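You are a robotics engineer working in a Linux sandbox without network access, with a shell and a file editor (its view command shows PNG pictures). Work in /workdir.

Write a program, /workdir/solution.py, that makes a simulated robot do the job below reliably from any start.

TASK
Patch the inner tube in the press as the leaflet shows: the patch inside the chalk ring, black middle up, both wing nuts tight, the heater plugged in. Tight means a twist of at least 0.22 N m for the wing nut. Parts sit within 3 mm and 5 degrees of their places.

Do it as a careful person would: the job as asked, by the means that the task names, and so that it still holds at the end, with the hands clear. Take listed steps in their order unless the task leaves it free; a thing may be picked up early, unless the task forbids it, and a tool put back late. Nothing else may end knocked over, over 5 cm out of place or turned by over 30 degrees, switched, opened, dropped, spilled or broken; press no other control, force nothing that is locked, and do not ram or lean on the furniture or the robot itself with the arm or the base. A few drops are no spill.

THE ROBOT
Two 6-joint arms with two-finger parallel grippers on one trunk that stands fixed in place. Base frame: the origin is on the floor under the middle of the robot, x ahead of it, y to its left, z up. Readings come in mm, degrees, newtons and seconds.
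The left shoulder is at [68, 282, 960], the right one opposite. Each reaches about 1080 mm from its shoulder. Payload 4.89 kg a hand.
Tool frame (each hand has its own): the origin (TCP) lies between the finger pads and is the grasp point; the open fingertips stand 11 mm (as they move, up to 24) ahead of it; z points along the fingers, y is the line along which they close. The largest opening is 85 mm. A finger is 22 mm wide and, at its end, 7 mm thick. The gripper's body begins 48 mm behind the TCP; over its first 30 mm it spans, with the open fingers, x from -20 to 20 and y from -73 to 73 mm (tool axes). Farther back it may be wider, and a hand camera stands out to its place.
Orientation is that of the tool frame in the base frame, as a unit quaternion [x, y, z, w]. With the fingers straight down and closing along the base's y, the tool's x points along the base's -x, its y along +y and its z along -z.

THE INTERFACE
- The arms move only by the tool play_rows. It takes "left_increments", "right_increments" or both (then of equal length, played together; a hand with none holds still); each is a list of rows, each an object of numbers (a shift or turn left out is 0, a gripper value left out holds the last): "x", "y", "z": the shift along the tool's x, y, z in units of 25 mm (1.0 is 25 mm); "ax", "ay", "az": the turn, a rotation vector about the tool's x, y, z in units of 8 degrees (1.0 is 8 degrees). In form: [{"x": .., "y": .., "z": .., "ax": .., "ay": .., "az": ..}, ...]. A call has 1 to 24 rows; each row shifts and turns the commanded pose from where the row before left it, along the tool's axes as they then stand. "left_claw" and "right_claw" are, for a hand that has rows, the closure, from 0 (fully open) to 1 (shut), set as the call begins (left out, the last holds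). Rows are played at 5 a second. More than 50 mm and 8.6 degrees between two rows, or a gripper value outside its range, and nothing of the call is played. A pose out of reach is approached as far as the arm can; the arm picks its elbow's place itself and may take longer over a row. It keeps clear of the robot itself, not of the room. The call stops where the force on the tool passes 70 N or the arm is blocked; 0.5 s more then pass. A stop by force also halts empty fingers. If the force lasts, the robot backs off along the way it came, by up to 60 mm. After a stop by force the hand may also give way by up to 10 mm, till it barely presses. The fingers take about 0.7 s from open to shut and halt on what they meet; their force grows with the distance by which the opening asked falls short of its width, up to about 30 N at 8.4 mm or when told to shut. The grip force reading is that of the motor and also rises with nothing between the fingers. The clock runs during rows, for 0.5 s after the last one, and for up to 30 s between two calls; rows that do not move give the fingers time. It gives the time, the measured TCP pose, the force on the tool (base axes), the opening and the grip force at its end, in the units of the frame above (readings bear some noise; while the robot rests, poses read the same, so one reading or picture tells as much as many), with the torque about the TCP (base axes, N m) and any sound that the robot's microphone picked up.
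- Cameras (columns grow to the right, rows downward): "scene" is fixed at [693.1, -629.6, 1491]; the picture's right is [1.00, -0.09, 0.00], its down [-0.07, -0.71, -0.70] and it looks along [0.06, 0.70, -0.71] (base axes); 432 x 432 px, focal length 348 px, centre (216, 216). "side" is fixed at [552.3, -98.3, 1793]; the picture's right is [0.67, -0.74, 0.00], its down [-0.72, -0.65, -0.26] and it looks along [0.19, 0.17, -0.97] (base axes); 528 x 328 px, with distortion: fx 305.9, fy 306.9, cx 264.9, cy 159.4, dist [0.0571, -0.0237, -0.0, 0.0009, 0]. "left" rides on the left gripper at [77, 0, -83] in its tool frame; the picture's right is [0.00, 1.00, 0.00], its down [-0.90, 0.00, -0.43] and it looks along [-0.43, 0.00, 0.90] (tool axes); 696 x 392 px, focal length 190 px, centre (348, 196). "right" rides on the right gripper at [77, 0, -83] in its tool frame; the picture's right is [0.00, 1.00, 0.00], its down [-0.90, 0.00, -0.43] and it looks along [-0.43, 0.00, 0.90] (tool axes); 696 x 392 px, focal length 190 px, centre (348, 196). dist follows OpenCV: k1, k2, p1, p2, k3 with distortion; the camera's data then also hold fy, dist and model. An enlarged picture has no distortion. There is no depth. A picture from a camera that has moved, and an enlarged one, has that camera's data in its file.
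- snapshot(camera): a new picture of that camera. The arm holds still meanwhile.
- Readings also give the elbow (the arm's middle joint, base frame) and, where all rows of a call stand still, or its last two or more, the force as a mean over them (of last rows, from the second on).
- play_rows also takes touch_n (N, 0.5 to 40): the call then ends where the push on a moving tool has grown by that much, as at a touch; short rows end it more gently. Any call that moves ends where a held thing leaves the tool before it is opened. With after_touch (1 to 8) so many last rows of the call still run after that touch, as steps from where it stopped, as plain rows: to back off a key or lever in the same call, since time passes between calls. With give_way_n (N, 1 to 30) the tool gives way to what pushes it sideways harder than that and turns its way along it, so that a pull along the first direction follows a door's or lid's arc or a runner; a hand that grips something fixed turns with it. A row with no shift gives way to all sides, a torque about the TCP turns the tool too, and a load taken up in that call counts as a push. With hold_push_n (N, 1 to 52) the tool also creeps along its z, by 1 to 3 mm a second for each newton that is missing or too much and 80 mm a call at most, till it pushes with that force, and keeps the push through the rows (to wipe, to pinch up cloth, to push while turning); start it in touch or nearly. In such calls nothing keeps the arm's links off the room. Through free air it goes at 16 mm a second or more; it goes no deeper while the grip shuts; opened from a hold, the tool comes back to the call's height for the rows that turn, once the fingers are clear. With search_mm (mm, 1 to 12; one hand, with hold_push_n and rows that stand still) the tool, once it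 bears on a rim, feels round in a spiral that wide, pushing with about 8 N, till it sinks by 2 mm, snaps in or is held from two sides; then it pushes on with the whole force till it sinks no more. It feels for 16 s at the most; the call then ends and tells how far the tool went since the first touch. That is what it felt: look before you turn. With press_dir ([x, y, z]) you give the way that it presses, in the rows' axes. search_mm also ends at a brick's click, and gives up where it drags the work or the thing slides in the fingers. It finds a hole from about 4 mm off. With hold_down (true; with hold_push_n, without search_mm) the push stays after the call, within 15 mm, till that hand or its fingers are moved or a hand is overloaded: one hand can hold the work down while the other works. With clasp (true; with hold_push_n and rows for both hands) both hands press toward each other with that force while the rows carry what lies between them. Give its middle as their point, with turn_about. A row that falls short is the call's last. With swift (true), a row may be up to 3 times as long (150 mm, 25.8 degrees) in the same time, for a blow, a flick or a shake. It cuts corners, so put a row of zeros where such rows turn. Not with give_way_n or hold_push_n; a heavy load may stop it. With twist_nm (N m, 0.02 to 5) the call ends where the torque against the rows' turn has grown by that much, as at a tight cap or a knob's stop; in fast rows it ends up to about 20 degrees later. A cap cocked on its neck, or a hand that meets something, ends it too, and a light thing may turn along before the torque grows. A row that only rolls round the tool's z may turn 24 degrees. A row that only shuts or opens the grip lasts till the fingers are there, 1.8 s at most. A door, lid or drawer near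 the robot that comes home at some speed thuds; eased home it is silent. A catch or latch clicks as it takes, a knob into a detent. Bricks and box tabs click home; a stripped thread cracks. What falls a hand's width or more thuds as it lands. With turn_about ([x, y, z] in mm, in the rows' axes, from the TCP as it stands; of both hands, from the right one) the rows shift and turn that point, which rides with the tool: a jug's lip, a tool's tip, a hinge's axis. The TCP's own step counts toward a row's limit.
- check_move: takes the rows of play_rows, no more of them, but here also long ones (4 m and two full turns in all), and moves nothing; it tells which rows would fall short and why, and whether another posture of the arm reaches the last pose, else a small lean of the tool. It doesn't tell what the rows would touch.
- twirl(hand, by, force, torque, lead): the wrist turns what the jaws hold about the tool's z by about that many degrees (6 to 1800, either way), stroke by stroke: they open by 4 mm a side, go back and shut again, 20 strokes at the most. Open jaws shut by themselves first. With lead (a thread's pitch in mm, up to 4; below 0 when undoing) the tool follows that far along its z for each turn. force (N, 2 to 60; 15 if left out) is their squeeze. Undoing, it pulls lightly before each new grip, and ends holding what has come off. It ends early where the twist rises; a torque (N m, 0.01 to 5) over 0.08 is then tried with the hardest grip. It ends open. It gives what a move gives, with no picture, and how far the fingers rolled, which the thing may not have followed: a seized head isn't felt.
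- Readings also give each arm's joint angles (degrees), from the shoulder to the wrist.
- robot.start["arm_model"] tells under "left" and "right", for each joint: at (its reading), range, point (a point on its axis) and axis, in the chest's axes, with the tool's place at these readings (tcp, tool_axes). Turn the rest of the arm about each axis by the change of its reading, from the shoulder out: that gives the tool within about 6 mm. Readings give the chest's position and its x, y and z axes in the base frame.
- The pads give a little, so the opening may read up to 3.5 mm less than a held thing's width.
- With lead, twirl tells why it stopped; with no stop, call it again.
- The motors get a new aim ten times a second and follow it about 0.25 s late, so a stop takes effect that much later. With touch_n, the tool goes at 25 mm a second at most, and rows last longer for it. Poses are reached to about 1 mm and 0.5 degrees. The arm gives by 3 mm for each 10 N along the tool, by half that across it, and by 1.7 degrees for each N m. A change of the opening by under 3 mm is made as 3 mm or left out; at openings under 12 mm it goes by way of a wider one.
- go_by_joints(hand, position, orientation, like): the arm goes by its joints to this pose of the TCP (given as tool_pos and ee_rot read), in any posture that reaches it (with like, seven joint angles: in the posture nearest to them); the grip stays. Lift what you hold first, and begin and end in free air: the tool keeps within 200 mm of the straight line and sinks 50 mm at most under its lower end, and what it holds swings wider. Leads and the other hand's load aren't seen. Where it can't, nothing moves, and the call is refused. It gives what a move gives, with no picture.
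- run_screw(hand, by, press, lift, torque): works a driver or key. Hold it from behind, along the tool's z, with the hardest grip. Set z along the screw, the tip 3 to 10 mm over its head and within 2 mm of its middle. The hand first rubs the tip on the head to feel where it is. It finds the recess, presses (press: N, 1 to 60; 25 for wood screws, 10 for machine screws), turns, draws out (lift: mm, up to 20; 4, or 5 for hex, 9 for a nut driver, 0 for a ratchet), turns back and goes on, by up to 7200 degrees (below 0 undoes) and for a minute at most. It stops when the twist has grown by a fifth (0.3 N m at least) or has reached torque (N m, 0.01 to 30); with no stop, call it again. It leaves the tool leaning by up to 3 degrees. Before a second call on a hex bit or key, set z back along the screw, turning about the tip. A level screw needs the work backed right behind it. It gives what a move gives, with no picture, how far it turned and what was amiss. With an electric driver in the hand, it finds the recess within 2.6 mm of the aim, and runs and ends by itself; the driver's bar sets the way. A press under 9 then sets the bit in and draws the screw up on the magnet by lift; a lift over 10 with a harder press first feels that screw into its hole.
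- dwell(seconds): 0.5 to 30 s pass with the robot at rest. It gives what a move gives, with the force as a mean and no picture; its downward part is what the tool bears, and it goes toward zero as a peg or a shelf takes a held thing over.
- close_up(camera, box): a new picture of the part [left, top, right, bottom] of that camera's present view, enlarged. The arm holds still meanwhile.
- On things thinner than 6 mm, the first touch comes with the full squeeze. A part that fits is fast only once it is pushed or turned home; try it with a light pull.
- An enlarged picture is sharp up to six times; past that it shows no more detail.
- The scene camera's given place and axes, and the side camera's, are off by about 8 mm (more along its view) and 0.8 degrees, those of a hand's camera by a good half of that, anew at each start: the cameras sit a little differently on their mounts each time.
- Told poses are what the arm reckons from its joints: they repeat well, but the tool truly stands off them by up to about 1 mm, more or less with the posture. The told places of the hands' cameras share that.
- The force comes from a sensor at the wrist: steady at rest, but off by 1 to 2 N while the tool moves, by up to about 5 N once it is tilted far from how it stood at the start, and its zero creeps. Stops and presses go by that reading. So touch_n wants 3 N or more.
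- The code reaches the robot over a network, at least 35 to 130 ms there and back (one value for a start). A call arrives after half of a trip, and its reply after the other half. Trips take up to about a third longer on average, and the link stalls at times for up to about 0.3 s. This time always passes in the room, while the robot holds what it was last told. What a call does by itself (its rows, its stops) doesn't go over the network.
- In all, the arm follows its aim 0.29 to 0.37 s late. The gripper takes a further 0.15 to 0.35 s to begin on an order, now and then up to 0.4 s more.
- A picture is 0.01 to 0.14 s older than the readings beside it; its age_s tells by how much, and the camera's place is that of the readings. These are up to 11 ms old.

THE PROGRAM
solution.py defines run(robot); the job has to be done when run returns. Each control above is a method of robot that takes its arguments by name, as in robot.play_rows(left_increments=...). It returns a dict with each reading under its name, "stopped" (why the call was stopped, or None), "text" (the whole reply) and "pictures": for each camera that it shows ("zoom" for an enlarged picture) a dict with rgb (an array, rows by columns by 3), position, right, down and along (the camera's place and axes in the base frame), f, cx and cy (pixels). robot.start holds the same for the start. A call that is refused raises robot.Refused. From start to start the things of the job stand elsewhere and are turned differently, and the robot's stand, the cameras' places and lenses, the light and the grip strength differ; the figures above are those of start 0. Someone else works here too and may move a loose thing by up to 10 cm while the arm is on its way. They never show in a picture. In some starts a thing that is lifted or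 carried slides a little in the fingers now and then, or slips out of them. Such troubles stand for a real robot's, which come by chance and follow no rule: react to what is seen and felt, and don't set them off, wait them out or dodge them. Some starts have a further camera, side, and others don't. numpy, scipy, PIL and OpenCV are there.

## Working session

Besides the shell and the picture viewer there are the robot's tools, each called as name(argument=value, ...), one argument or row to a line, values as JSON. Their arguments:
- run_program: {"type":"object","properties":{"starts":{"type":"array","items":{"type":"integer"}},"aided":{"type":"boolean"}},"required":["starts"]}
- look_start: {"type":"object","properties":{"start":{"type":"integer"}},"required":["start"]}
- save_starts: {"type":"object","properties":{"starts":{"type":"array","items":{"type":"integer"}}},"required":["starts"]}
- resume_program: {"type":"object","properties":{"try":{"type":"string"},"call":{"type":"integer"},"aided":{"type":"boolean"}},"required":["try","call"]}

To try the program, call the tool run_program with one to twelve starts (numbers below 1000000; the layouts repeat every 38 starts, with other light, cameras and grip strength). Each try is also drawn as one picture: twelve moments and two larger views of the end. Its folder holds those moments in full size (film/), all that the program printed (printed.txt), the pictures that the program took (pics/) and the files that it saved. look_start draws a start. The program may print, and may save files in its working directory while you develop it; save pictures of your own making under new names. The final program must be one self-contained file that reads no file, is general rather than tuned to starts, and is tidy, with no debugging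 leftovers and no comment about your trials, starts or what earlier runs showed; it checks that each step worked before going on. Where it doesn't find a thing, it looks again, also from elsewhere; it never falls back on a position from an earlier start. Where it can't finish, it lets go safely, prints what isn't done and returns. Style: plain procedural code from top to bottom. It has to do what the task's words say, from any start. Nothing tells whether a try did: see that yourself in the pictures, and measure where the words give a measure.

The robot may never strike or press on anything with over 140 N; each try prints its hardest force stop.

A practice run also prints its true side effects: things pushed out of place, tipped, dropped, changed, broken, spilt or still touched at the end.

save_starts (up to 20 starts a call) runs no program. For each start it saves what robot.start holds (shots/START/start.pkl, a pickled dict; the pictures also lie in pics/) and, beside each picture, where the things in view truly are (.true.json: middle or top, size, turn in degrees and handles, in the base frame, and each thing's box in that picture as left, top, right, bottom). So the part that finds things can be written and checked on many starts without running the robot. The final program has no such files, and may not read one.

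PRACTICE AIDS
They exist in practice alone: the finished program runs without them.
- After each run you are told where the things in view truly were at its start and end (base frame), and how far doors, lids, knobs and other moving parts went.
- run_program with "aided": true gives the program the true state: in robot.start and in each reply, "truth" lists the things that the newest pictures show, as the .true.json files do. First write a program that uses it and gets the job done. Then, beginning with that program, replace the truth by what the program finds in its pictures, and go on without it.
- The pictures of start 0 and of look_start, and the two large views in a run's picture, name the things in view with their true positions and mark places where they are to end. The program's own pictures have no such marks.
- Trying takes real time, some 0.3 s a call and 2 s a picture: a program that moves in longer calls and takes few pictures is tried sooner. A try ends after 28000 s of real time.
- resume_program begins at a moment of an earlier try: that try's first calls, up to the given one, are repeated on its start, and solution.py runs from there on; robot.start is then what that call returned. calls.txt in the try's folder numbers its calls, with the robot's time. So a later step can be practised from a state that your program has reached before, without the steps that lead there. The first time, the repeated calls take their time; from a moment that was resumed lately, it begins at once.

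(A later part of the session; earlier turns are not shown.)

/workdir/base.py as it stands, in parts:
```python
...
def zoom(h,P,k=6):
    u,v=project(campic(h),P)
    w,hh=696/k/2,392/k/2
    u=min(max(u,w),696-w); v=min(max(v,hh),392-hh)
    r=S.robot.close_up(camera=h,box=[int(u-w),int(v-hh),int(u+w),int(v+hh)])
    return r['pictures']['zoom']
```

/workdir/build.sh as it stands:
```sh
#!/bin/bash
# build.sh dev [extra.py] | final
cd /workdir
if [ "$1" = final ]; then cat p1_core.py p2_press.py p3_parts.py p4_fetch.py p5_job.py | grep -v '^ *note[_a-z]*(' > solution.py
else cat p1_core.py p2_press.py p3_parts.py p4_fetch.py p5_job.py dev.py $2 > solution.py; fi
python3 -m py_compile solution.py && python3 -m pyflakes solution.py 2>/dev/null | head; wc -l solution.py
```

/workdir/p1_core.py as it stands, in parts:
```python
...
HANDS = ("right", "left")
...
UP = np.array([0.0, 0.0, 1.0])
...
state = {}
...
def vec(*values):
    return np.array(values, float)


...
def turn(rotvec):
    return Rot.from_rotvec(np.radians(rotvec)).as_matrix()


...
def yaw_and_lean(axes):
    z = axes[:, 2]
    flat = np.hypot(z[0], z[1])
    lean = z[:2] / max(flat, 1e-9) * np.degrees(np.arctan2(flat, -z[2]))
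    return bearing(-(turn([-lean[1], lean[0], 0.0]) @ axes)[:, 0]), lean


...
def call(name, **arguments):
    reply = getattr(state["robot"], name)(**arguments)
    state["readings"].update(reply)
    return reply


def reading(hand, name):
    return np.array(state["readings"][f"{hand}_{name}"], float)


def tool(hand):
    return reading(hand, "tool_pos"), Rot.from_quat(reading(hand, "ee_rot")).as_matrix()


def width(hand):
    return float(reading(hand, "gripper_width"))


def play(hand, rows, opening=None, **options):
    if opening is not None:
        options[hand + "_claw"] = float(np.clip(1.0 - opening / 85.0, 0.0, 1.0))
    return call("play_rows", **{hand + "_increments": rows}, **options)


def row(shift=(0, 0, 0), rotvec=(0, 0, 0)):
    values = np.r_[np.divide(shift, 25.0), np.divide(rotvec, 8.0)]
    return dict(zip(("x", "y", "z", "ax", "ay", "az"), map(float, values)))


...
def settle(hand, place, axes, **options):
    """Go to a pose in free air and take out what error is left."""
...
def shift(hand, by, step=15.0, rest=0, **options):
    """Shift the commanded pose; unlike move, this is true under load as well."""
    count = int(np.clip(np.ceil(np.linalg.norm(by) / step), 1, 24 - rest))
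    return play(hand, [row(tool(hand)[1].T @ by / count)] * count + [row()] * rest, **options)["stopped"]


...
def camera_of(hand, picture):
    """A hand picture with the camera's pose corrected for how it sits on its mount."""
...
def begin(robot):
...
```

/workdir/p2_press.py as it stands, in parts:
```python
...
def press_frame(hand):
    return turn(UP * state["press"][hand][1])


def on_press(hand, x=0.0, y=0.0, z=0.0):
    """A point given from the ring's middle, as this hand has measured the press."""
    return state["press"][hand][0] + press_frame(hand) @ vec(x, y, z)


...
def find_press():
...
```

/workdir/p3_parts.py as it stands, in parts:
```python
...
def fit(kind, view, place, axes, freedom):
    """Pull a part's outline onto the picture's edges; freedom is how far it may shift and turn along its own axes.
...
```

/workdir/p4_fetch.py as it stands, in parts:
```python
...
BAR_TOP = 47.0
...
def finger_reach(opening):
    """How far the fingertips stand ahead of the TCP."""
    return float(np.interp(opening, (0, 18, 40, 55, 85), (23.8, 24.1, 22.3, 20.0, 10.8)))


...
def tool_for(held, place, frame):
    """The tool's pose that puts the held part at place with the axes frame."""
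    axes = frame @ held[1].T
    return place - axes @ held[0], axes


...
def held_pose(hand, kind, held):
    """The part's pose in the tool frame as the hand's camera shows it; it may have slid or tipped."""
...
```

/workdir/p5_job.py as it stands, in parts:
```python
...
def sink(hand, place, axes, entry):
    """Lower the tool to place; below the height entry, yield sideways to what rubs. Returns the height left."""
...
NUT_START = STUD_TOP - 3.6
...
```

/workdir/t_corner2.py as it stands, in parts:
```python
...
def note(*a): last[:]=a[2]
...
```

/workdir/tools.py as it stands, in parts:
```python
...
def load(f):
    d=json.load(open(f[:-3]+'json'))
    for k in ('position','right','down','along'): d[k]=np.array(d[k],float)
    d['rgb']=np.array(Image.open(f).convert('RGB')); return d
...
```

View /workdir/m1.png

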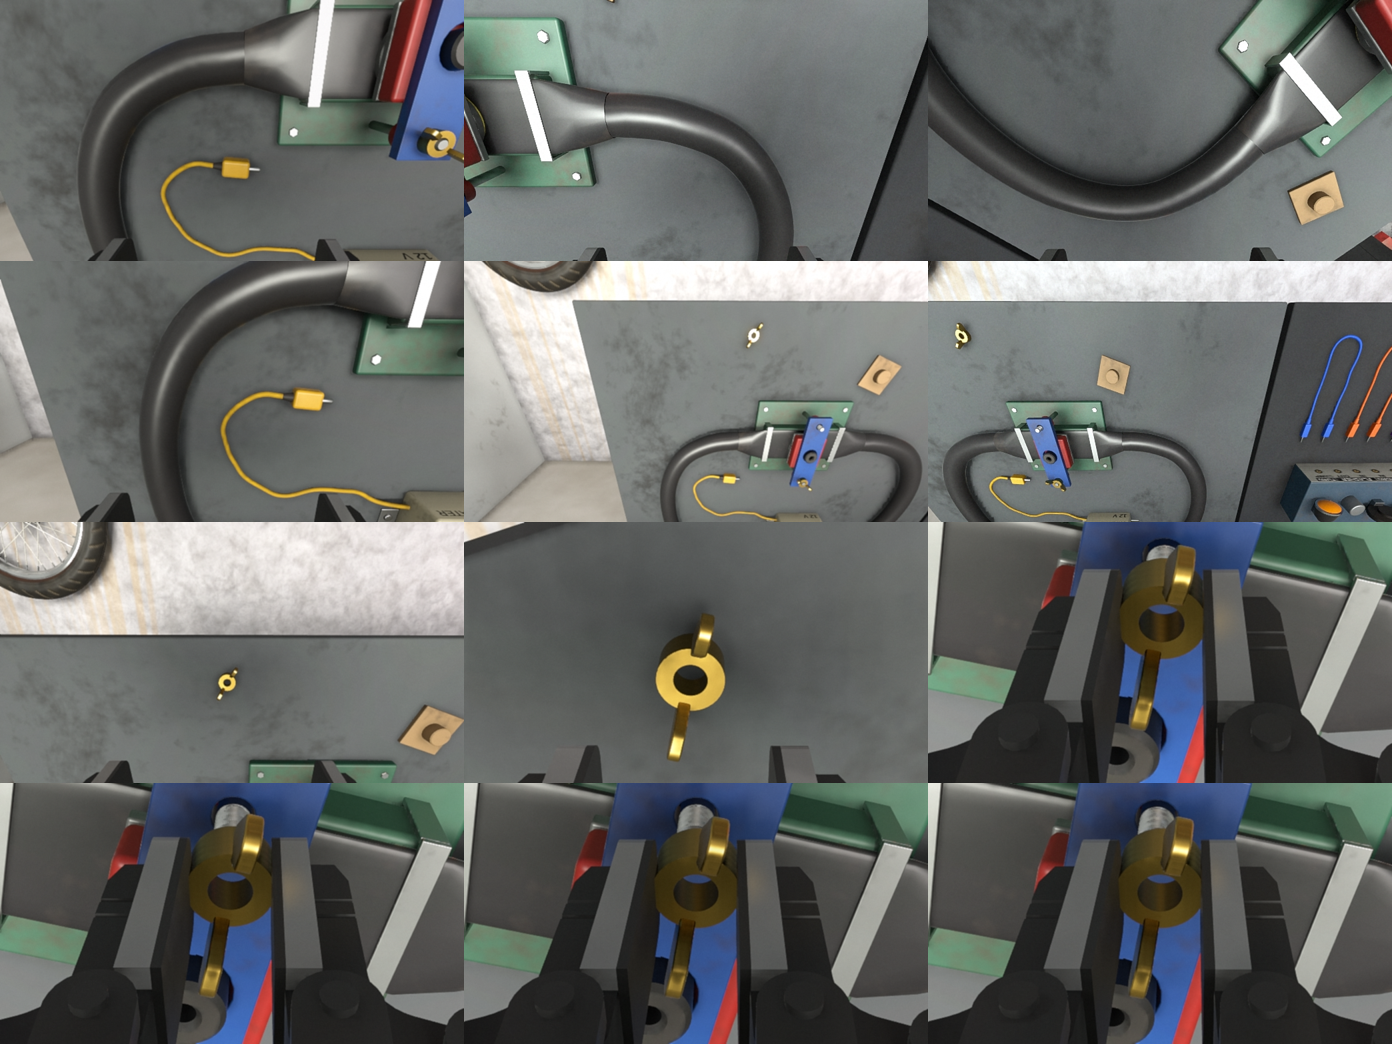

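save_starts(
  starts=[155],
)

```text
shots/155: start.pkl, pics/000_scene.true.json, pics/000_right.true.json, pics/000_left.true.json, pics/000_side.true.json
```

```bash
cd /workdir && cat mkexp.sh; cat e7.py | head -40; cat runs/067_start155/pics/340_zoom.json; ls runs/067_start155/pics | grep png | tr '\n' ' '; grep -c close_up runs/067_start155/calls.txt
```

```text
#!/bin/bash
# mkexp.sh runs/dir/state.pkl expfile   (expfile defines experiment())
cd /workdir
{ cat $2; echo "STATE=b'$(base64 -w0 $1)'"; cat <<'X'
def run(robot):
    restore(robot,STATE)
    try: experiment()
    except Exception:
        note(traceback.format_exc()); print('CRASH',traceback.format_exc()[-300:])
    save_state('end')
X
} > _exp.py; ./build.sh dev _exp.py
def seen(hand):
    T=[t for t in call('snapshot',camera='scene')['truth'] if 'clamp bar' in t['name']]
    return (T[0]['centre'],T[0]['yaw'],T[0]['tilt']) if T else None
def experiment():
    hand='right'; at,axes=tool(hand); state['last_hand']='right'
    way=unit(vec(-0.28,-0.96,0))
    free=reading(hand,'wrist_force')
    for k in range(70):
        f=reading(hand,'wrist_force')-free
        by=np.clip((way*18+f)/8,-3,3)*[1,1,0]
        shift(hand,by,rest=14 if -f@way>9 else 2)
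        if k%3==0: note('pull',k,tool(hand)[0]-at,reading(hand,'wrist_force')-free,width(hand),seen(hand))
        if (tool(hand)[0]-at)@way>45 or not holds(hand,'bar'): break
    note('end',k,tool(hand)[0]-at,reading(hand,'wrist_force')-free,width(hand),seen(hand))
{"position": [713.5, -132.4, 952.5], "right": [-0.2377, 0.9713, -0.0034], "down": [0.8773, 0.2161, 0.4287], "along": [0.4171, 0.0989, -0.9035], "f": 940.4, "cx": 395.1, "cy": -29.8, "age_s": 0.037}000_left.png 000_right.png 000_scene.png 000_side.png 002_zoom.png 004_zoom.png 008_zoom.png 011_zoom.png 013_zoom.png 016_zoom.png 018_zoom.png 022_zoom.png 025_zoom.png 027_zoom.png 030_zoom.png 032_zoom.png 036_zoom.png 040_zoom.png 044_zoom.png 046_zoom.png 056_zoom.png 066_zoom.png 067_zoom.png 070_zoom.png 072_zoom.png 076_zoom.png 079_zoom.png 091_zoom.png 095_zoom.png 097_zoom.png 101_zoom.png 103_zoom.png 106_zoom.png 117_zoom.png 119_zoom.png 132_zoom.png 134_zoom.png 152_zoom.png 155_zoom.png 157_zoom.png 166_zoom.png 176_zoom.png 180_zoom.png 182_zoom.png 194_zoom.png 196_zoom.png 208_zoom.png 211_zoom.png 213_zoom.png 224_zoom.png 233_zoom.png 236_zoom.png 238_zoom.png 249_zoom.png 251_zoom.png 260_zoom.png 311_zoom.png 314_zoom.png 316_zoom.png 320_zoom.png 322_zoom.png 325_zoom.png 328_zoom.png 330_zoom.png 340_zoom.png 348_zoom.png 356_zoom.png 364_zoom.png 64
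```

```bash
cd /workdir && cat > t_replay.py <<'EOF'
# rebuild the program's state after find_press from a run's saved pictures
from rv import *
import rv
d,start=sys.argv[1],sys.argv[2]
files=sorted(glob.glob(d+'/pics/*zoom.png'),key=lambda f:int(os.path.basename(f).split('_')[0]))
def pic(f):
    p=json.load(open(f[:-3]+'json')); p['rgb']=np.array(Image.open(f).convert('RGB')); return p
class Fake:
    start=pickle.load(open(f'shots/{start}/start.pkl','rb')); k=0
    def play_rows(s,**a):
        out={'stopped':None,'text':''}
        for h in HANDS:
            if h+'_increments' in a:
                p,A=tool(h)
                for r in a[h+'_increments']:
                    p=p+A@vec(r['x'],r['y'],r['z'])*25; A=A@turn(vec(r['ax'],r['ay'],r['az'])*8)
                out[h+'_tool_pos']=p; out[h+'_ee_rot']=Rot.from_matrix(A).as_quat()
        return out
    def close_up(s,**a):
        s.k+=1; return {'pictures':{'zoom':pic(files[s.k-1])}}
R=Fake(); begin(R); rv.note=lambda *a:print(*a) if a[0]=='calibrate' else None
find_press(); print(state['press'],R.k)
state['done']=['patch','plate','block','bar']
state['nuts']=[dict(hand='right',end=1,height=BAR_TOP+0.8,wings=59.0,turned=2100.0)]
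state['goal']=vec(-54,0,NUT_START+8)
pickle.dump({k:v for k,v in state.items() if k not in('robot','readings','survey')},open('state_155.pkl','wb'))
# in-hand fits
for n in (330,340,348,356,364):
    p=pic(f'{d}/pics/{n}_zoom.png'); v=camera_of('right',p); m=state['camera']['right']
    axes=v['told'][1]@m['axes'].T; at=v['told'][0]-axes@m['place']
    print(n,'tool',at-on_press('right',-54,0,NUT_START),yaw_and_lean(axes))
EOF
python3 t_replay.py runs/067_start155 155
```

```text
calibrate right [5, 5, 5, 5, 5] [   6.71    0.86    6.29   -0.07   -0.52    0.31  840.73 -115.25  779.89   -0.81] [0.15 0.29 1.02]
calibrate left [4, 5, 3, 5, 5] [   1.77   -2.83    2.48   -0.1     0.49    0.33  839.84 -114.7   780.14   -0.13] [0.1  0.21 0.74]
{'right': (array([ 840.73, -115.25,  779.89]), np.float64(-0.8070728253342153)), 'left': (array([ 839.84, -114.7 ,  780.14]), np.float64(-0.13074745712637548))} 14
330 tool [-121.77 -116.58  -18.47] (-17.784336947711147, array([0.34, 0.14]))
340 tool [ 0.4  -0.45 34.12] (13.8418489777059, array([-0.06, -0.18]))
348 tool [ 1.52 -0.18 35.8 ] (14.368636403477757, array([-0.07, -0.19]))
356 tool [ 2.47  0.46 36.26] (13.903173946832897, array([-1.3 ,  0.18]))
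364 tool [ 1.8   0.59 37.28] (13.367455124639985, array([-1.66,  0.4 ]))
```

```bash
cd /workdir && cat > e8.py <<'EOF'
def nut_truth(tag):
    T=[t for t in call('snapshot',camera='right')['truth']+call('snapshot',camera='scene')['truth'] if 'wing nut' in t['name'] and t['centre'][0]<850]
    at,axes=tool('right')
    note('   T',tag,[(np.array(t['centre'])-(786,-115,845),t.get('yaw'),t.get('tilt')) for t in T[:1]],'tool',at-(786,-115,845),yaw_and_lean(axes)[1],'w',width('right'),'F',reading('right','wrist_force'),'M',reading('right','wrist_torque'))
def experiment():
    hand='right'; state['last_hand']='right'
    nut_truth('begin')
    at,axes=tool(hand)
    note(call('snapshot',camera='right')['truth'][:2])
    for d in ((2,0,0),(-2,0,0),(-2,0,0),(2,0,0),(0,2,0),(0,-2,0),(0,-2,0),(0,2,0)):
        shift(hand,vec(*d),rest=3); nut_truth(d)
EOF
./mkexp.sh state_155.pkl e8.py
```

```text
1528 solution.py
```

resume_program(
  try="067_start155",
  call=325,
  aided=true,
)

```text
start 155: the program ran to its end; ended at 581 s after 27 calls; force stops 0; side effects: tp nut0 is still touched; picture: runs/069_start155/film.png
truly, at the start (base frame, mm): rubber patch middle [722.0, 3.0, 761.0], turned -110.0 degrees; round mould plate middle [855.0, 58.0, 744.0], turned -97.0 degrees; heater block middle [796.0, 197.0, 762.0], turned 88.0 degrees; clamp bar middle [813.0, -342.0, 745.0], turned -108.0 degrees; wing nut middle [685.0, -134.0, 750.0], turned 133.0 degrees; wing nut middle [747.0, -84.0, 750.0], turned 46.0 degrees; heater plug middle [938.0, -246.0, 749.0], turned 84.0 degrees; blue lead middle [729.0, 411.0, 743.0]; blue plug middle [826.0, 388.0, 746.0], turned -90.0 degrees; blue plug middle [826.0, 434.0, 746.0], turned -90.0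 degrees; patch rest middle [722.0, 3.0, 750.0], turned -110.0 degrees
truly, at the end (base frame, mm): rubber patch middle [839.0, -115.0, 781.0], turned -131.0 degrees; round mould plate middle [840.0, -115.0, 787.0], turned -69.0 degrees; heater block middle [841.0, -115.0, 813.0], turned 90.0 degrees; clamp bar middle [840.0, -115.0, 822.0], turned -90.0 degrees; wing nut middle [785.0, -115.0, 848.0], turned 180.0 degrees; wing nut middle [894.0, -115.0, 837.0], turned 59.0 degrees; heater plug middle [938.0, -246.0, 749.0], turned 84.0 degrees; patch rest middle [722.0, 3.0, 750.0], turned -110.0 degrees; punctured inner tube middle [1047.0, -114.0, 760.0]; heater lead middle [1021.0, -251.0, 744.0]; leaflet middle [1194.0, -115.0, 1033.0], turned -90.0 degrees; blue lead middle [729.0, 411.0, 743.0]; orange lead middle [729.0, 509.0, 743.0]
```

```bash
cd /workdir && cp final_v7.py solution.py; cut -c1-330 runs/069_start155/log.txt; echo; for f in runs/05[018]_*/log.txt runs/06[346]_*/log.txt; do grep "lowered nut" $f | awk -v f=$(basename $(dirname $f)) '{n++; s=s" "$7} END{if(n>2)print f,n,s}'; done
```

```text
568 #2    T begin (([-1.00 1.00 3.0] 180.00 0)) tool [1.00 -0.50 20.0] [-1.65 0.26] w 16.80 F [1.80 -2.40 -1.30] M [-0.01 -0.11 0.01]
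568 #3 ({'name': 'rubber patch', 'centre': [839.0, -115.0, 781.0], 'size': [40.0, 39.0, 3.0], 'yaw': -131.0, 'tilt': 0, 'foot_top_z': [780.0, 783.0]} {'name': 'round mould plate', 'centre': [840.0, -115.0, 787.0], 'size': [54.0, 54.0, 8.0], 'yaw': -69.0, 'tilt': 0, 'foot_top_z': [783.0, 791.0]})
570 #6    T (2 0 0) (([0.00 1.00 3.0] 180.00 0)) tool [1.50 0.60 21.7] [-1.76 0.25] w 16.80 F [-0.80 -0.10 -1.10] M [0.00 -0.10 0.02]
571 #9    T (-2 0 0) (([-1.00 1.00 3.0] 180.00 0)) tool [0.20 0.40 21.9] [-1.76 0.25] w 16.80 F [-0.50 0.00 -0.60] M [0.00 -0.09 0.01]
573 #12    T (-2 0 0) (([-3.0 1.00 4.0] 180.00 0)) tool [-1.10 0.30 22.5] [-1.53 0.27] w 16.80 F [0.70 0.10 1.10] M [-0.11 -0.09 0.03]
575 #15    T (2 0 0) (([-3.0 1.00 4.0] 180.00 0)) tool [-1.50 0.50 22.5] [-1.89 0.35] w 16.80 F [-1.30 0.50 2.20] M [0.01 0.02 0.02]
576 #18    T (0 2 0) (([-2.00 2.00 4.0] 180.00 0)) tool [-0.50 1.70 22.8] [-1.75 0.13] w 16.80 F [-1.10 -1.60 2.10] M [-0.09 -0.04 0.01]
578 #21    T (0 -2 0) (([-2.00 2.00 4.0] 180.00 0)) tool [-0.70 1.30 22.5] [-1.77 0.36] w 16.80 F [-0.50 2.10 1.60] M [-0.02 -0.07 0.03]
580 #24    T (0 -2 0) (([-1.00 -1.00 3.0] 180.00 0)) tool [0.10 -1.40 21.6] [-1.77 0.36] w 16.80 F [-0.40 1.00 -0.50] M [-0.01 -0.11 0.04]
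581 #27    T (0 2 0) (([-1.00 0.00 3.0] 180.00 0)) tool [-0.10 -0.30 21.9] [-1.76 0.25] w 16.80 F [0.20 -0.90 -0.30] M [-0.07 -0.12 0.03]

050_start81 5  2.95] 3.3] 2.89] 0.26] -0.73]
064_start134 3  -0.59] 2.81] 0.26]
066_start143 5  -1.25] 3.3] 3.3] 2.97] -0.80]
```

```bash
cd /workdir; cat runs/05[018]_*/log.txt runs/06[346]_*/log.txt | python3 -c "
import sys,re,numpy as np
H=[];P=[];G=[]
for l in sys.stdin:
    if ' held nut ' in l: H.append([float(x) for x in re.findall(r'-?\d+\.?\d*',l.split('held nut')[1])])
    if ' pull ' in l: P.append([float(x) for x in re.findall(r'-?\d+\.?\d*',l.split('pull')[1])])
    if ' lowered nut ' in l: G.append(float(re.findall(r'-?\d+\.?\d*',l.split('lowered nut')[1])[2]))
np.set_printoptions(precision=2,suppress=True,linewidth=160)
H=np.array(H);P=np.array(P)
print(len(H));print(np.percentile(H,[0,2,10,50,90,98,100],axis=0))
print(len(P));print(np.percentile(P,[0,2,10,50,90,98,100],axis=0))
print(np.sort(G)[[0,1,2,5,20,60,-30,-14,-13,-12,-11,-10,-9,-8,-7,-6,-1]])
"
cat >> t_replay.py <<'EOF'
print()
def fits(freez,chain):
    held0=None;out=[]
    for n in (340,348,356,364):
        p=pic(f'{d}/pics/{n}_zoom.png'); v=camera_of('right',p); m=state['camera']['right']
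        axes=v['told'][1]@m['axes'].T; at=v['told'][0]-axes@m['place']
        if held0 is None: held0=held=(axes.T@(on_press('right',-54,0,NUT_START+8)-at)*[0,0,1],axes.T@press_frame('right'))
        h=held if chain else held0
        place,frame=at+axes@h[0],axes@h[1]
        pads,best=at+axes[:,2]*(finger_reach(16.8)-3),(0.3,place,frame)
        for pitch in (0,-12,12,-25,25):
            t=turn(axes[:,1]*pitch); f=fit('nut',v,pads+t@(place-pads),t@frame,vec(6,1,freez,1,10,10))
            best=f if f[0]>best[0]+0.05 else best
        held=axes.T@(best[1]-at),axes.T@best[2]
        out.append('%.2f %s %s'%(best[0],held[0],Rot.from_matrix(held0[1].T@held[1]).as_rotvec(degrees=True).round(0)))
    print(freez,chain,*out,sep=' | ')
for fz in (1.5,0.5,0.2):
    for chain in (True,False): fits(fz,chain)
EOF
python3 t_replay.py runs/067_start155 155 | tail -6
```

```text
131
[[ 0.61 16.6  -1.56 -0.68 -1.07 -0.46 -2.9  -9.9 ]
 [ 0.65 16.6  -1.05 -0.59 -0.8  -0.38 -2.79 -5.1 ]
 [ 0.71 16.7  -0.65 -0.36 -0.47 -0.28 -2.46 -0.71]
 [ 0.84 16.8  -0.02 -0.07 -0.12 -0.03 -1.56 -0.1 ]
 [ 0.89 16.8   0.51  0.23  0.18  0.27 -0.3   0.57]
 [ 0.91 16.9   0.71  0.4   0.48  0.41  0.12  2.49]
 [ 0.95 16.9   0.92  0.84  0.98  0.51  0.95  9.1 ]]
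124
[[ 0.   -5.7  -4.   -9.3 ]
 [ 0.   -4.59 -2.06 -8.46]
 [ 0.   -2.7  -1.2  -7.9 ]
 [ 0.    0.2   0.4  -5.55]
 [ 0.1   5.91  3.18 -3.5 ]
 [ 0.1   7.72  4.41 -2.74]
 [ 0.1   9.1   4.7  -2.1 ]]
[-1.32 -1.29 -1.25 -1.21 -1.03 -0.72 -0.44 -0.15 -0.14  0.07  0.18  0.26  0.26  0.9   2.81  2.89  3.3 ]
1.5 | True | 0.79 [ 1.94  0.65 26.95] [ 0. -0. -1.] | 0.76 [ 1.49  0.53 27.71] [-0. -0. -1.] | 0.79 [ 0.69  0.2  28.66] [-0. -1. -0.] | 0.82 [ 0.2   0.05 29.23] [-1. -1.  0.]
1.5 | False | 0.79 [ 1.94  0.65 26.95] [ 0. -0. -1.] | 0.77 [ 1.97  0.6  26.96] [-0. -0. -1.] | 0.79 [ 2.11  0.7  26.74] [ 0.  0. -1.] | 0.79 [ 1.8   0.56 26.99] [ 0. -0. -0.]
0.5 | True | 0.77 [ 2.37  0.73 26.21] [ 0. -0. -1.] | 0.77 [ 2.42  0.77 26.28] [ 0.  0. -1.] | 0.74 [ 2.4   0.82 26.33] [ 0.  0. -1.] | 0.79 [ 2.23  0.74 26.4 ] [ 1.  0. -0.]
0.5 | False | 0.77 [ 2.37  0.73 26.21] [ 0. -0. -1.] | 0.76 [ 2.37  0.66 26.2 ] [ 0. -0. -1.] | 0.73 [ 2.46  0.76 26.19] [ 0.  0. -1.] | 0.71 [ 2.37  0.72 26.2 ] [ 0.  0. -1.]
0.2 | True | 0.76 [ 2.42  0.73 26.14] [ 0. -0. -1.] | 0.76 [ 2.5   0.78 26.15] [ 0.  0. -1.] | 0.71 [ 2.5   0.83 26.16] [ 0.  0. -1.] | 0.73 [ 2.4   0.78 26.17] [ 1.  0. -0.]
0.2 | False | 0.76 [ 2.42  0.73 26.14] [ 0. -0. -1.] | 0.74 [ 2.41  0.66 26.13] [ 0. -0. -1.] | 0.74 [ 2.49  0.76 26.13] [ 0.  0. -1.] | 0.71 [ 2.42  0.73 26.13] [ 0.  0. -1.]
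```

```bash
cd /workdir && python3 - <<'EOF'
import pickle
s=pickle.load(open('shots/155/start.pkl','rb')); print(s['arm_model']['right']['range'])
EOF
cat > e9.py <<'EOF'
def nut_truth(tag):
    at,axes=tool('right'); F=reading('right','wrist_force')
    T=[t for t in call('snapshot',camera='right')['truth'] if 'wing nut' in t['name'] and t['centre'][0]<850]
    note('   T',tag,[(np.array(t['centre'])-(786,-115,845),t.get('tilt')) for t in T[:1]],'tool',at-(786,-115,845),'F',F)
def experiment():
    hand='right'; state['last_hand']='right'
    at,axes=tool(hand)
    held=(vec(0,0,27.1),axes.T@press_frame(hand))
    held=held_pose(hand,'nut',held); note('held',held[0])
    seat=on_press(hand,-54,0,NUT_START)
    for nudge in ((0,0),(1.3,0),(0,1.3),(-1.3,0),(-2.2,0),(-1.3,0.6),(0,-1.3),(-0.7,-0.5),(-0.7,-2),(-2,-1)):
        place,axes=tool_for(held,seat+vec(*nudge,0),press_frame(hand))
        settle(hand,place+UP*8,axes); nut_truth(('over',nudge))
        gap=sink(hand,place,axes,2.8); nut_truth(('gap',gap))
        play(hand,[row()]*3); nut_truth(('rest',tool(hand)[0][2]-place[2]))
        shift(hand,UP*(8-gap),rest=1)
    note('held',held_pose(hand,'nut',held)[0])
EOF
./mkexp.sh state_155.pkl e9.py
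```

```text
[[-170.0, 170.0], [-95.0, 112.0], [0.0, 0.0], [2.0, 164.0], [-66.0, 273.0], [-170.0, 170.0], [-175.0, 175.0]]
1534 solution.py
```

resume_program(
  try="067_start155",
  call=295,
  aided=true,
)

```text
start 155: the program ran to its end; ended at 625 s after 108 calls; force stops 0; side effects: tp nut0 is still touched; picture: runs/070_start155/film.png
truly, at the start (base frame, mm): rubber patch middle [722.0, 3.0, 761.0], turned -110.0 degrees; round mould plate middle [855.0, 58.0, 744.0], turned -97.0 degrees; heater block middle [796.0, 197.0, 762.0], turned 88.0 degrees; clamp bar middle [813.0, -342.0, 745.0], turned -108.0 degrees; wing nut middle [685.0, -134.0, 750.0], turned 133.0 degrees; wing nut middle [747.0, -84.0, 750.0], turned 46.0 degrees; heater plug middle [938.0, -246.0, 749.0], turned 84.0 degrees; blue lead middle [729.0, 411.0, 743.0]; blue plug middle [826.0, 388.0, 746.0], turned -90.0 degrees; blue plug middle [826.0, 434.0, 746.0], turned -90.0 degrees; patch rest middle [722.0, 3.0, 750.0], turned -110.0 degrees
truly, at the end (base frame, mm): rubber patch middle [839.0, -115.0, 781.0], turned -131.0 degrees; round mould plate middle [840.0, -115.0, 787.0], turned -69.0 degrees; heater block middle [841.0, -115.0, 813.0], turned 90.0 degrees; clamp bar middle [840.0, -115.0, 822.0], turned -90.0 degrees; wing nut middle [785.0, -115.0, 852.0], turned -180.0 degrees; wing nut middle [894.0, -115.0, 837.0], turned 59.0 degrees; heater plug middle [938.0, -246.0, 749.0], turned 84.0 degrees; patch rest middle [722.0, 3.0, 750.0], turned -110.0 degrees; punctured inner tube middle [1047.0, -114.0, 760.0]; heater lead middle [1021.0, -251.0, 744.0]; leaflet middle [1194.0, -115.0, 1033.0], turned -90.0 degrees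; blue lead middle [729.0, 411.0, 743.0]; orange lead middle [729.0, 509.0, 743.0]
```

```bash
cd /workdir && cp final_v7.py solution.py; cut -d' ' -f3- $(ls -d runs/*_start155 | tail -1)/log.txt | cut -c1-130
```

```text
held nut 0.77 16.80 [-1.42 0.10 -0.54] [0.02 -0.09 -0.59]
held [1.34 0.45 27.6]
   T (over (0 0)) (([1.00 0.00 6.0] 1)) tool [2.00 -0.10 25.3] F [-0.60 0.20 -0.70]
stopped touch [787.5 -115.0 866.0] [-0.60 -0.60 -0.70]
   T (gap 3.37) (([1.00 0.00 2.00] 1)) tool [1.50 0.00 21.0] F [-0.60 -0.60 -0.70]
   T (rest 3.57) (([1.00 0.00 2.00] 1)) tool [1.50 -0.10 21.2] F [-0.80 -0.50 -0.80]
   T (over (1.30 0)) (([3.0 1.00 7.0] 1)) tool [3.9 1.00 25.7] F [-0.50 0.30 -0.90]
stopped touch [789.6 -114.0 867.5] [-0.10 0.00 -0.30]
   T (gap 4.87) (([3.0 1.00 4.0] 1)) tool [3.6 1.00 22.5] F [-0.10 0.00 -0.30]
   T (rest 4.87) (([3.0 1.00 4.0] 1)) tool [4.1 0.60 22.5] F [-0.60 0.20 -0.70]
   T (over (0 1.30)) (([1.00 2.00 7.0] 1)) tool [2.40 1.60 25.4] F [-0.30 0.30 -1.30]
stopped touch [788.4 -113.2 867.5] [-0.50 0.50 0.00]
   T (gap 4.87) (([1.00 2.00 4.0] 1)) tool [2.40 1.80 22.5] F [-0.50 0.50 0.00]
   T (rest 4.87) (([2.00 2.00 4.0] 1)) tool [2.60 1.70 22.5] F [-0.70 0.10 -0.70]
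   T (over (-1.30 0)) (([0.00 1.00 6.0] 1)) tool [0.70 0.50 25.3] F [-0.70 0.20 -1.10]
stopped touch [786.8 -114.8 865.9] [-0.70 0.80 -0.80]
   T (gap 3.27) (([0.00 1.00 2.00] 0)) tool [0.80 0.20 20.9] F [-0.70 0.80 -0.80]
   T (rest 3.57) (([0.00 1.00 2.00] 0)) tool [0.80 0.40 21.2] F [-0.80 0.00 -0.50]
   T (over (-2.20 0)) (([0.00 1.00 6.0] 0)) tool [1.00 0.30 25.0] F [-0.60 0.00 -0.90]
stopped touch [786.8 -114.9 866.1] [-0.40 0.00 0.10]
   T (gap 3.47) (([0.00 1.00 2.00] 0)) tool [0.80 0.10 21.1] F [-0.40 0.00 0.10]
   T (rest 3.47) (([0.00 1.00 2.00] 0)) tool [0.80 0.10 21.1] F [-0.70 0.10 -0.30]
   T (over (-1.30 0.60)) (([0.00 1.00 7.0] 0)) tool [1.30 1.10 25.7] F [-0.60 0.20 -1.10]
stopped touch [786.9 -114.6 866.2] [-0.80 -0.10 0.20]
   T (gap 3.57) (([0.00 1.00 2.00] 0)) tool [0.90 0.40 21.2] F [-0.80 -0.10 0.20]
   T (rest 3.67) (([0.00 1.00 2.00] 0)) tool [0.90 0.40 21.3] F [-1.00 -0.10 -0.60]
   T (over (0 -1.30)) (([1.00 -1.00 6.0] 1)) tool [2.30 -1.60 24.8] F [-0.70 0.20 -1.00]
stopped touch [787.6 -115.7 866.1] [-1.00 0.20 -0.40]
   T (gap 3.47) (([1.00 0.00 2.00] 0)) tool [1.60 -0.70 21.1] F [-1.00 0.20 -0.40]
   T (rest 3.57) (([1.00 0.00 2.00] 0)) tool [1.60 -0.80 21.2] F [-0.90 0.30 -0.80]
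   T (over (-0.70 -0.50)) (([1.00 1.00 7.0] 0)) tool [1.70 0.80 25.6] F [-0.80 -0.20 -1.10]
stopped touch [787.5 -115.6 864.1] [-2.20 0.40 -0.40]
yield 1.47 [-0.60 0.60 -0.10]
yield 1.27 [-1.50 0.20 5.8]
   T (gap 0.77) (([0.00 0.00 -1.00] 0)) tool [1.60 -0.70 18.4] F [-2.30 -0.20 6.5]
   T (rest 0.77) (([0.00 0.00 -1.00] 0)) tool [1.60 -0.70 18.4] F [-2.50 -0.10 6.6]
   T (over (-0.70 -2)) (([0.00 -1.00 7.0] 1)) tool [1.20 -1.30 25.8] F [-0.50 0.20 -1.40]
stopped touch [787.5 -115.9 865.7] [-0.60 0.20 -1.10]
   T (gap 3.07) (([0.00 -1.00 2.00] 0)) tool [1.50 -0.90 20.7] F [-0.60 0.20 -1.10]
   T (rest 3.27) (([0.00 -1.00 2.00] 0)) tool [1.50 -1.10 20.9] F [-0.80 0.40 -1.20]
   T (over (-2 -1)) (([-1.00 0.00 7.0] 0)) tool [0.40 -0.40 25.7] F [-0.70 -0.20 -1.00]
stopped touch [787.0 -115.5 863.5] [-0.20 0.00 -0.40]
   T (gap 0.87) (([0.00 0.00 -1.00] 0)) tool [1.00 -0.50 18.5] F [-0.20 0.00 -0.40]
   T (rest 0.87) (([0.00 0.00 -1.00] 0)) tool [1.00 -0.50 18.5] F [-0.50 0.10 -0.50]
held nut 0.81 16.80 [1.29 0.02 -1.19] [-0.31 -1.92 -0.34]
held [0.09 0.14 28.8]
```

```bash
cd /workdir; cat > e8.py <<'EOF'
def experiment():
    print(state['readings']['stopped'], tool('right')[0]-(786,-115,845), reading('right','wrist_force'))
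    for k in range(2):
        play('right',[row()]); print(tool('right')[0]-(786,-115,845), reading('right','wrist_force'))
EOF
./mkexp.sh state_155.pkl e8.py
```

```text
1521 solution.py
```

resume_program(
  try="067_start155",
  call=325,
)

```text
start 155: the program ran to its end; ended at 570 s after 2 calls; force stops 0; side effects: tp nut0 is still touched; picture: runs/071_start155/film.png
truly, at the start (base frame, mm): rubber patch middle [722.0, 3.0, 761.0], turned -110.0 degrees; round mould plate middle [855.0, 58.0, 744.0], turned -97.0 degrees; heater block middle [796.0, 197.0, 762.0], turned 88.0 degrees; clamp bar middle [813.0, -342.0, 745.0], turned -108.0 degrees; wing nut middle [685.0, -134.0, 750.0], turned 133.0 degrees; wing nut middle [747.0, -84.0, 750.0], turned 46.0 degrees; heater plug middle [938.0, -246.0, 749.0], turned 84.0 degrees; blue lead middle [729.0, 411.0, 743.0]; blue plug middle [826.0, 388.0, 746.0], turned -90.0 degrees; blue plug middle [826.0, 434.0, 746.0], turned -90.0 degrees; patch rest middle [722.0, 3.0, 750.0], turned -110.0 degrees
truly, at the end (base frame, mm): round mould plate middle [840.0, -115.0, 787.0], turned -69.0 degrees; heater block middle [841.0, -115.0, 813.0], turned 90.0 degrees; clamp bar middle [840.0, -115.0, 822.0], turned -90.0 degrees; wing nut middle [785.0, -114.0, 848.0], turned 180.0 degrees; wing nut middle [894.0, -115.0, 837.0], turned 59.0 degrees; heater plug middle [938.0, -246.0, 749.0], turned 84.0 degrees; patch rest middle [722.0, 3.0, 750.0], turned -110.0 degrees; punctured inner tube middle [1047.0, -114.0, 760.0]; heater lead middle [1021.0, -251.0, 744.0]; leaflet middle [1194.0, -115.0, 1033.0], turned -90.0 degrees; blue lead middle [729.0, 411.0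, 743.0]; orange lead middle [729.0, 509.0, 743.0]
stopped in row 5 (right hand): the force on the tool changed by as much as was asked; the commanded pose now lies on the row's line, as far along as the tool got [ 1.  -0.5 20. ] [ 1.8 -2.4 -1.3]
[ 0.2  0.3 21.8] [-0.2  0.2 -0.6]
[ 0.2  0.3 21.8] [-0.3  0.2 -0.4]
```

resume_program(
  try="067_start155",
  call=324,
)

```text
start 155: the program ran to its end; ended at 568 s after 2 calls; force stops 0; side effects: tp nut0 is still touched; picture: runs/072_start155/film.png
truly, at the start (base frame, mm): rubber patch middle [722.0, 3.0, 761.0], turned -110.0 degrees; round mould plate middle [855.0, 58.0, 744.0], turned -97.0 degrees; heater block middle [796.0, 197.0, 762.0], turned 88.0 degrees; clamp bar middle [813.0, -342.0, 745.0], turned -108.0 degrees; wing nut middle [685.0, -134.0, 750.0], turned 133.0 degrees; wing nut middle [747.0, -84.0, 750.0], turned 46.0 degrees; heater plug middle [938.0, -246.0, 749.0], turned 84.0 degrees; blue lead middle [729.0, 411.0, 743.0]; blue plug middle [826.0, 388.0, 746.0], turned -90.0 degrees; blue plug middle [826.0, 434.0, 746.0], turned -90.0 degrees; patch rest middle [722.0, 3.0, 750.0], turned -110.0 degrees
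truly, at the end (base frame, mm): round mould plate middle [840.0, -115.0, 787.0], turned -69.0 degrees; heater block middle [841.0, -115.0, 813.0], turned 90.0 degrees; clamp bar middle [840.0, -115.0, 822.0], turned -90.0 degrees; wing nut middle [785.0, -115.0, 854.0], turned 180.0 degrees; wing nut middle [894.0, -115.0, 837.0], turned 59.0 degrees; heater plug middle [938.0, -246.0, 749.0], turned 84.0 degrees; patch rest middle [722.0, 3.0, 750.0], turned -110.0 degrees; punctured inner tube middle [1047.0, -114.0, 760.0]; heater lead middle [1021.0, -251.0, 744.0]; leaflet middle [1194.0, -115.0, 1033.0], turned -90.0 degrees; blue lead middle [729.0, 411.0, 743.0]; orange lead middle [729.0, 509.0, 743.0]
None [ 0.  -0.3 25.7] [-0.8  0.2 -0.6]
[ 0.  -0.2 25.7] [-0.6  0.  -0.8]
[ 0.  -0.2 25.7] [-0.6  0.3 -0.7]
```

```bash
cd /workdir && cp final_v7.py solution.py
```

```text
(no output)
```

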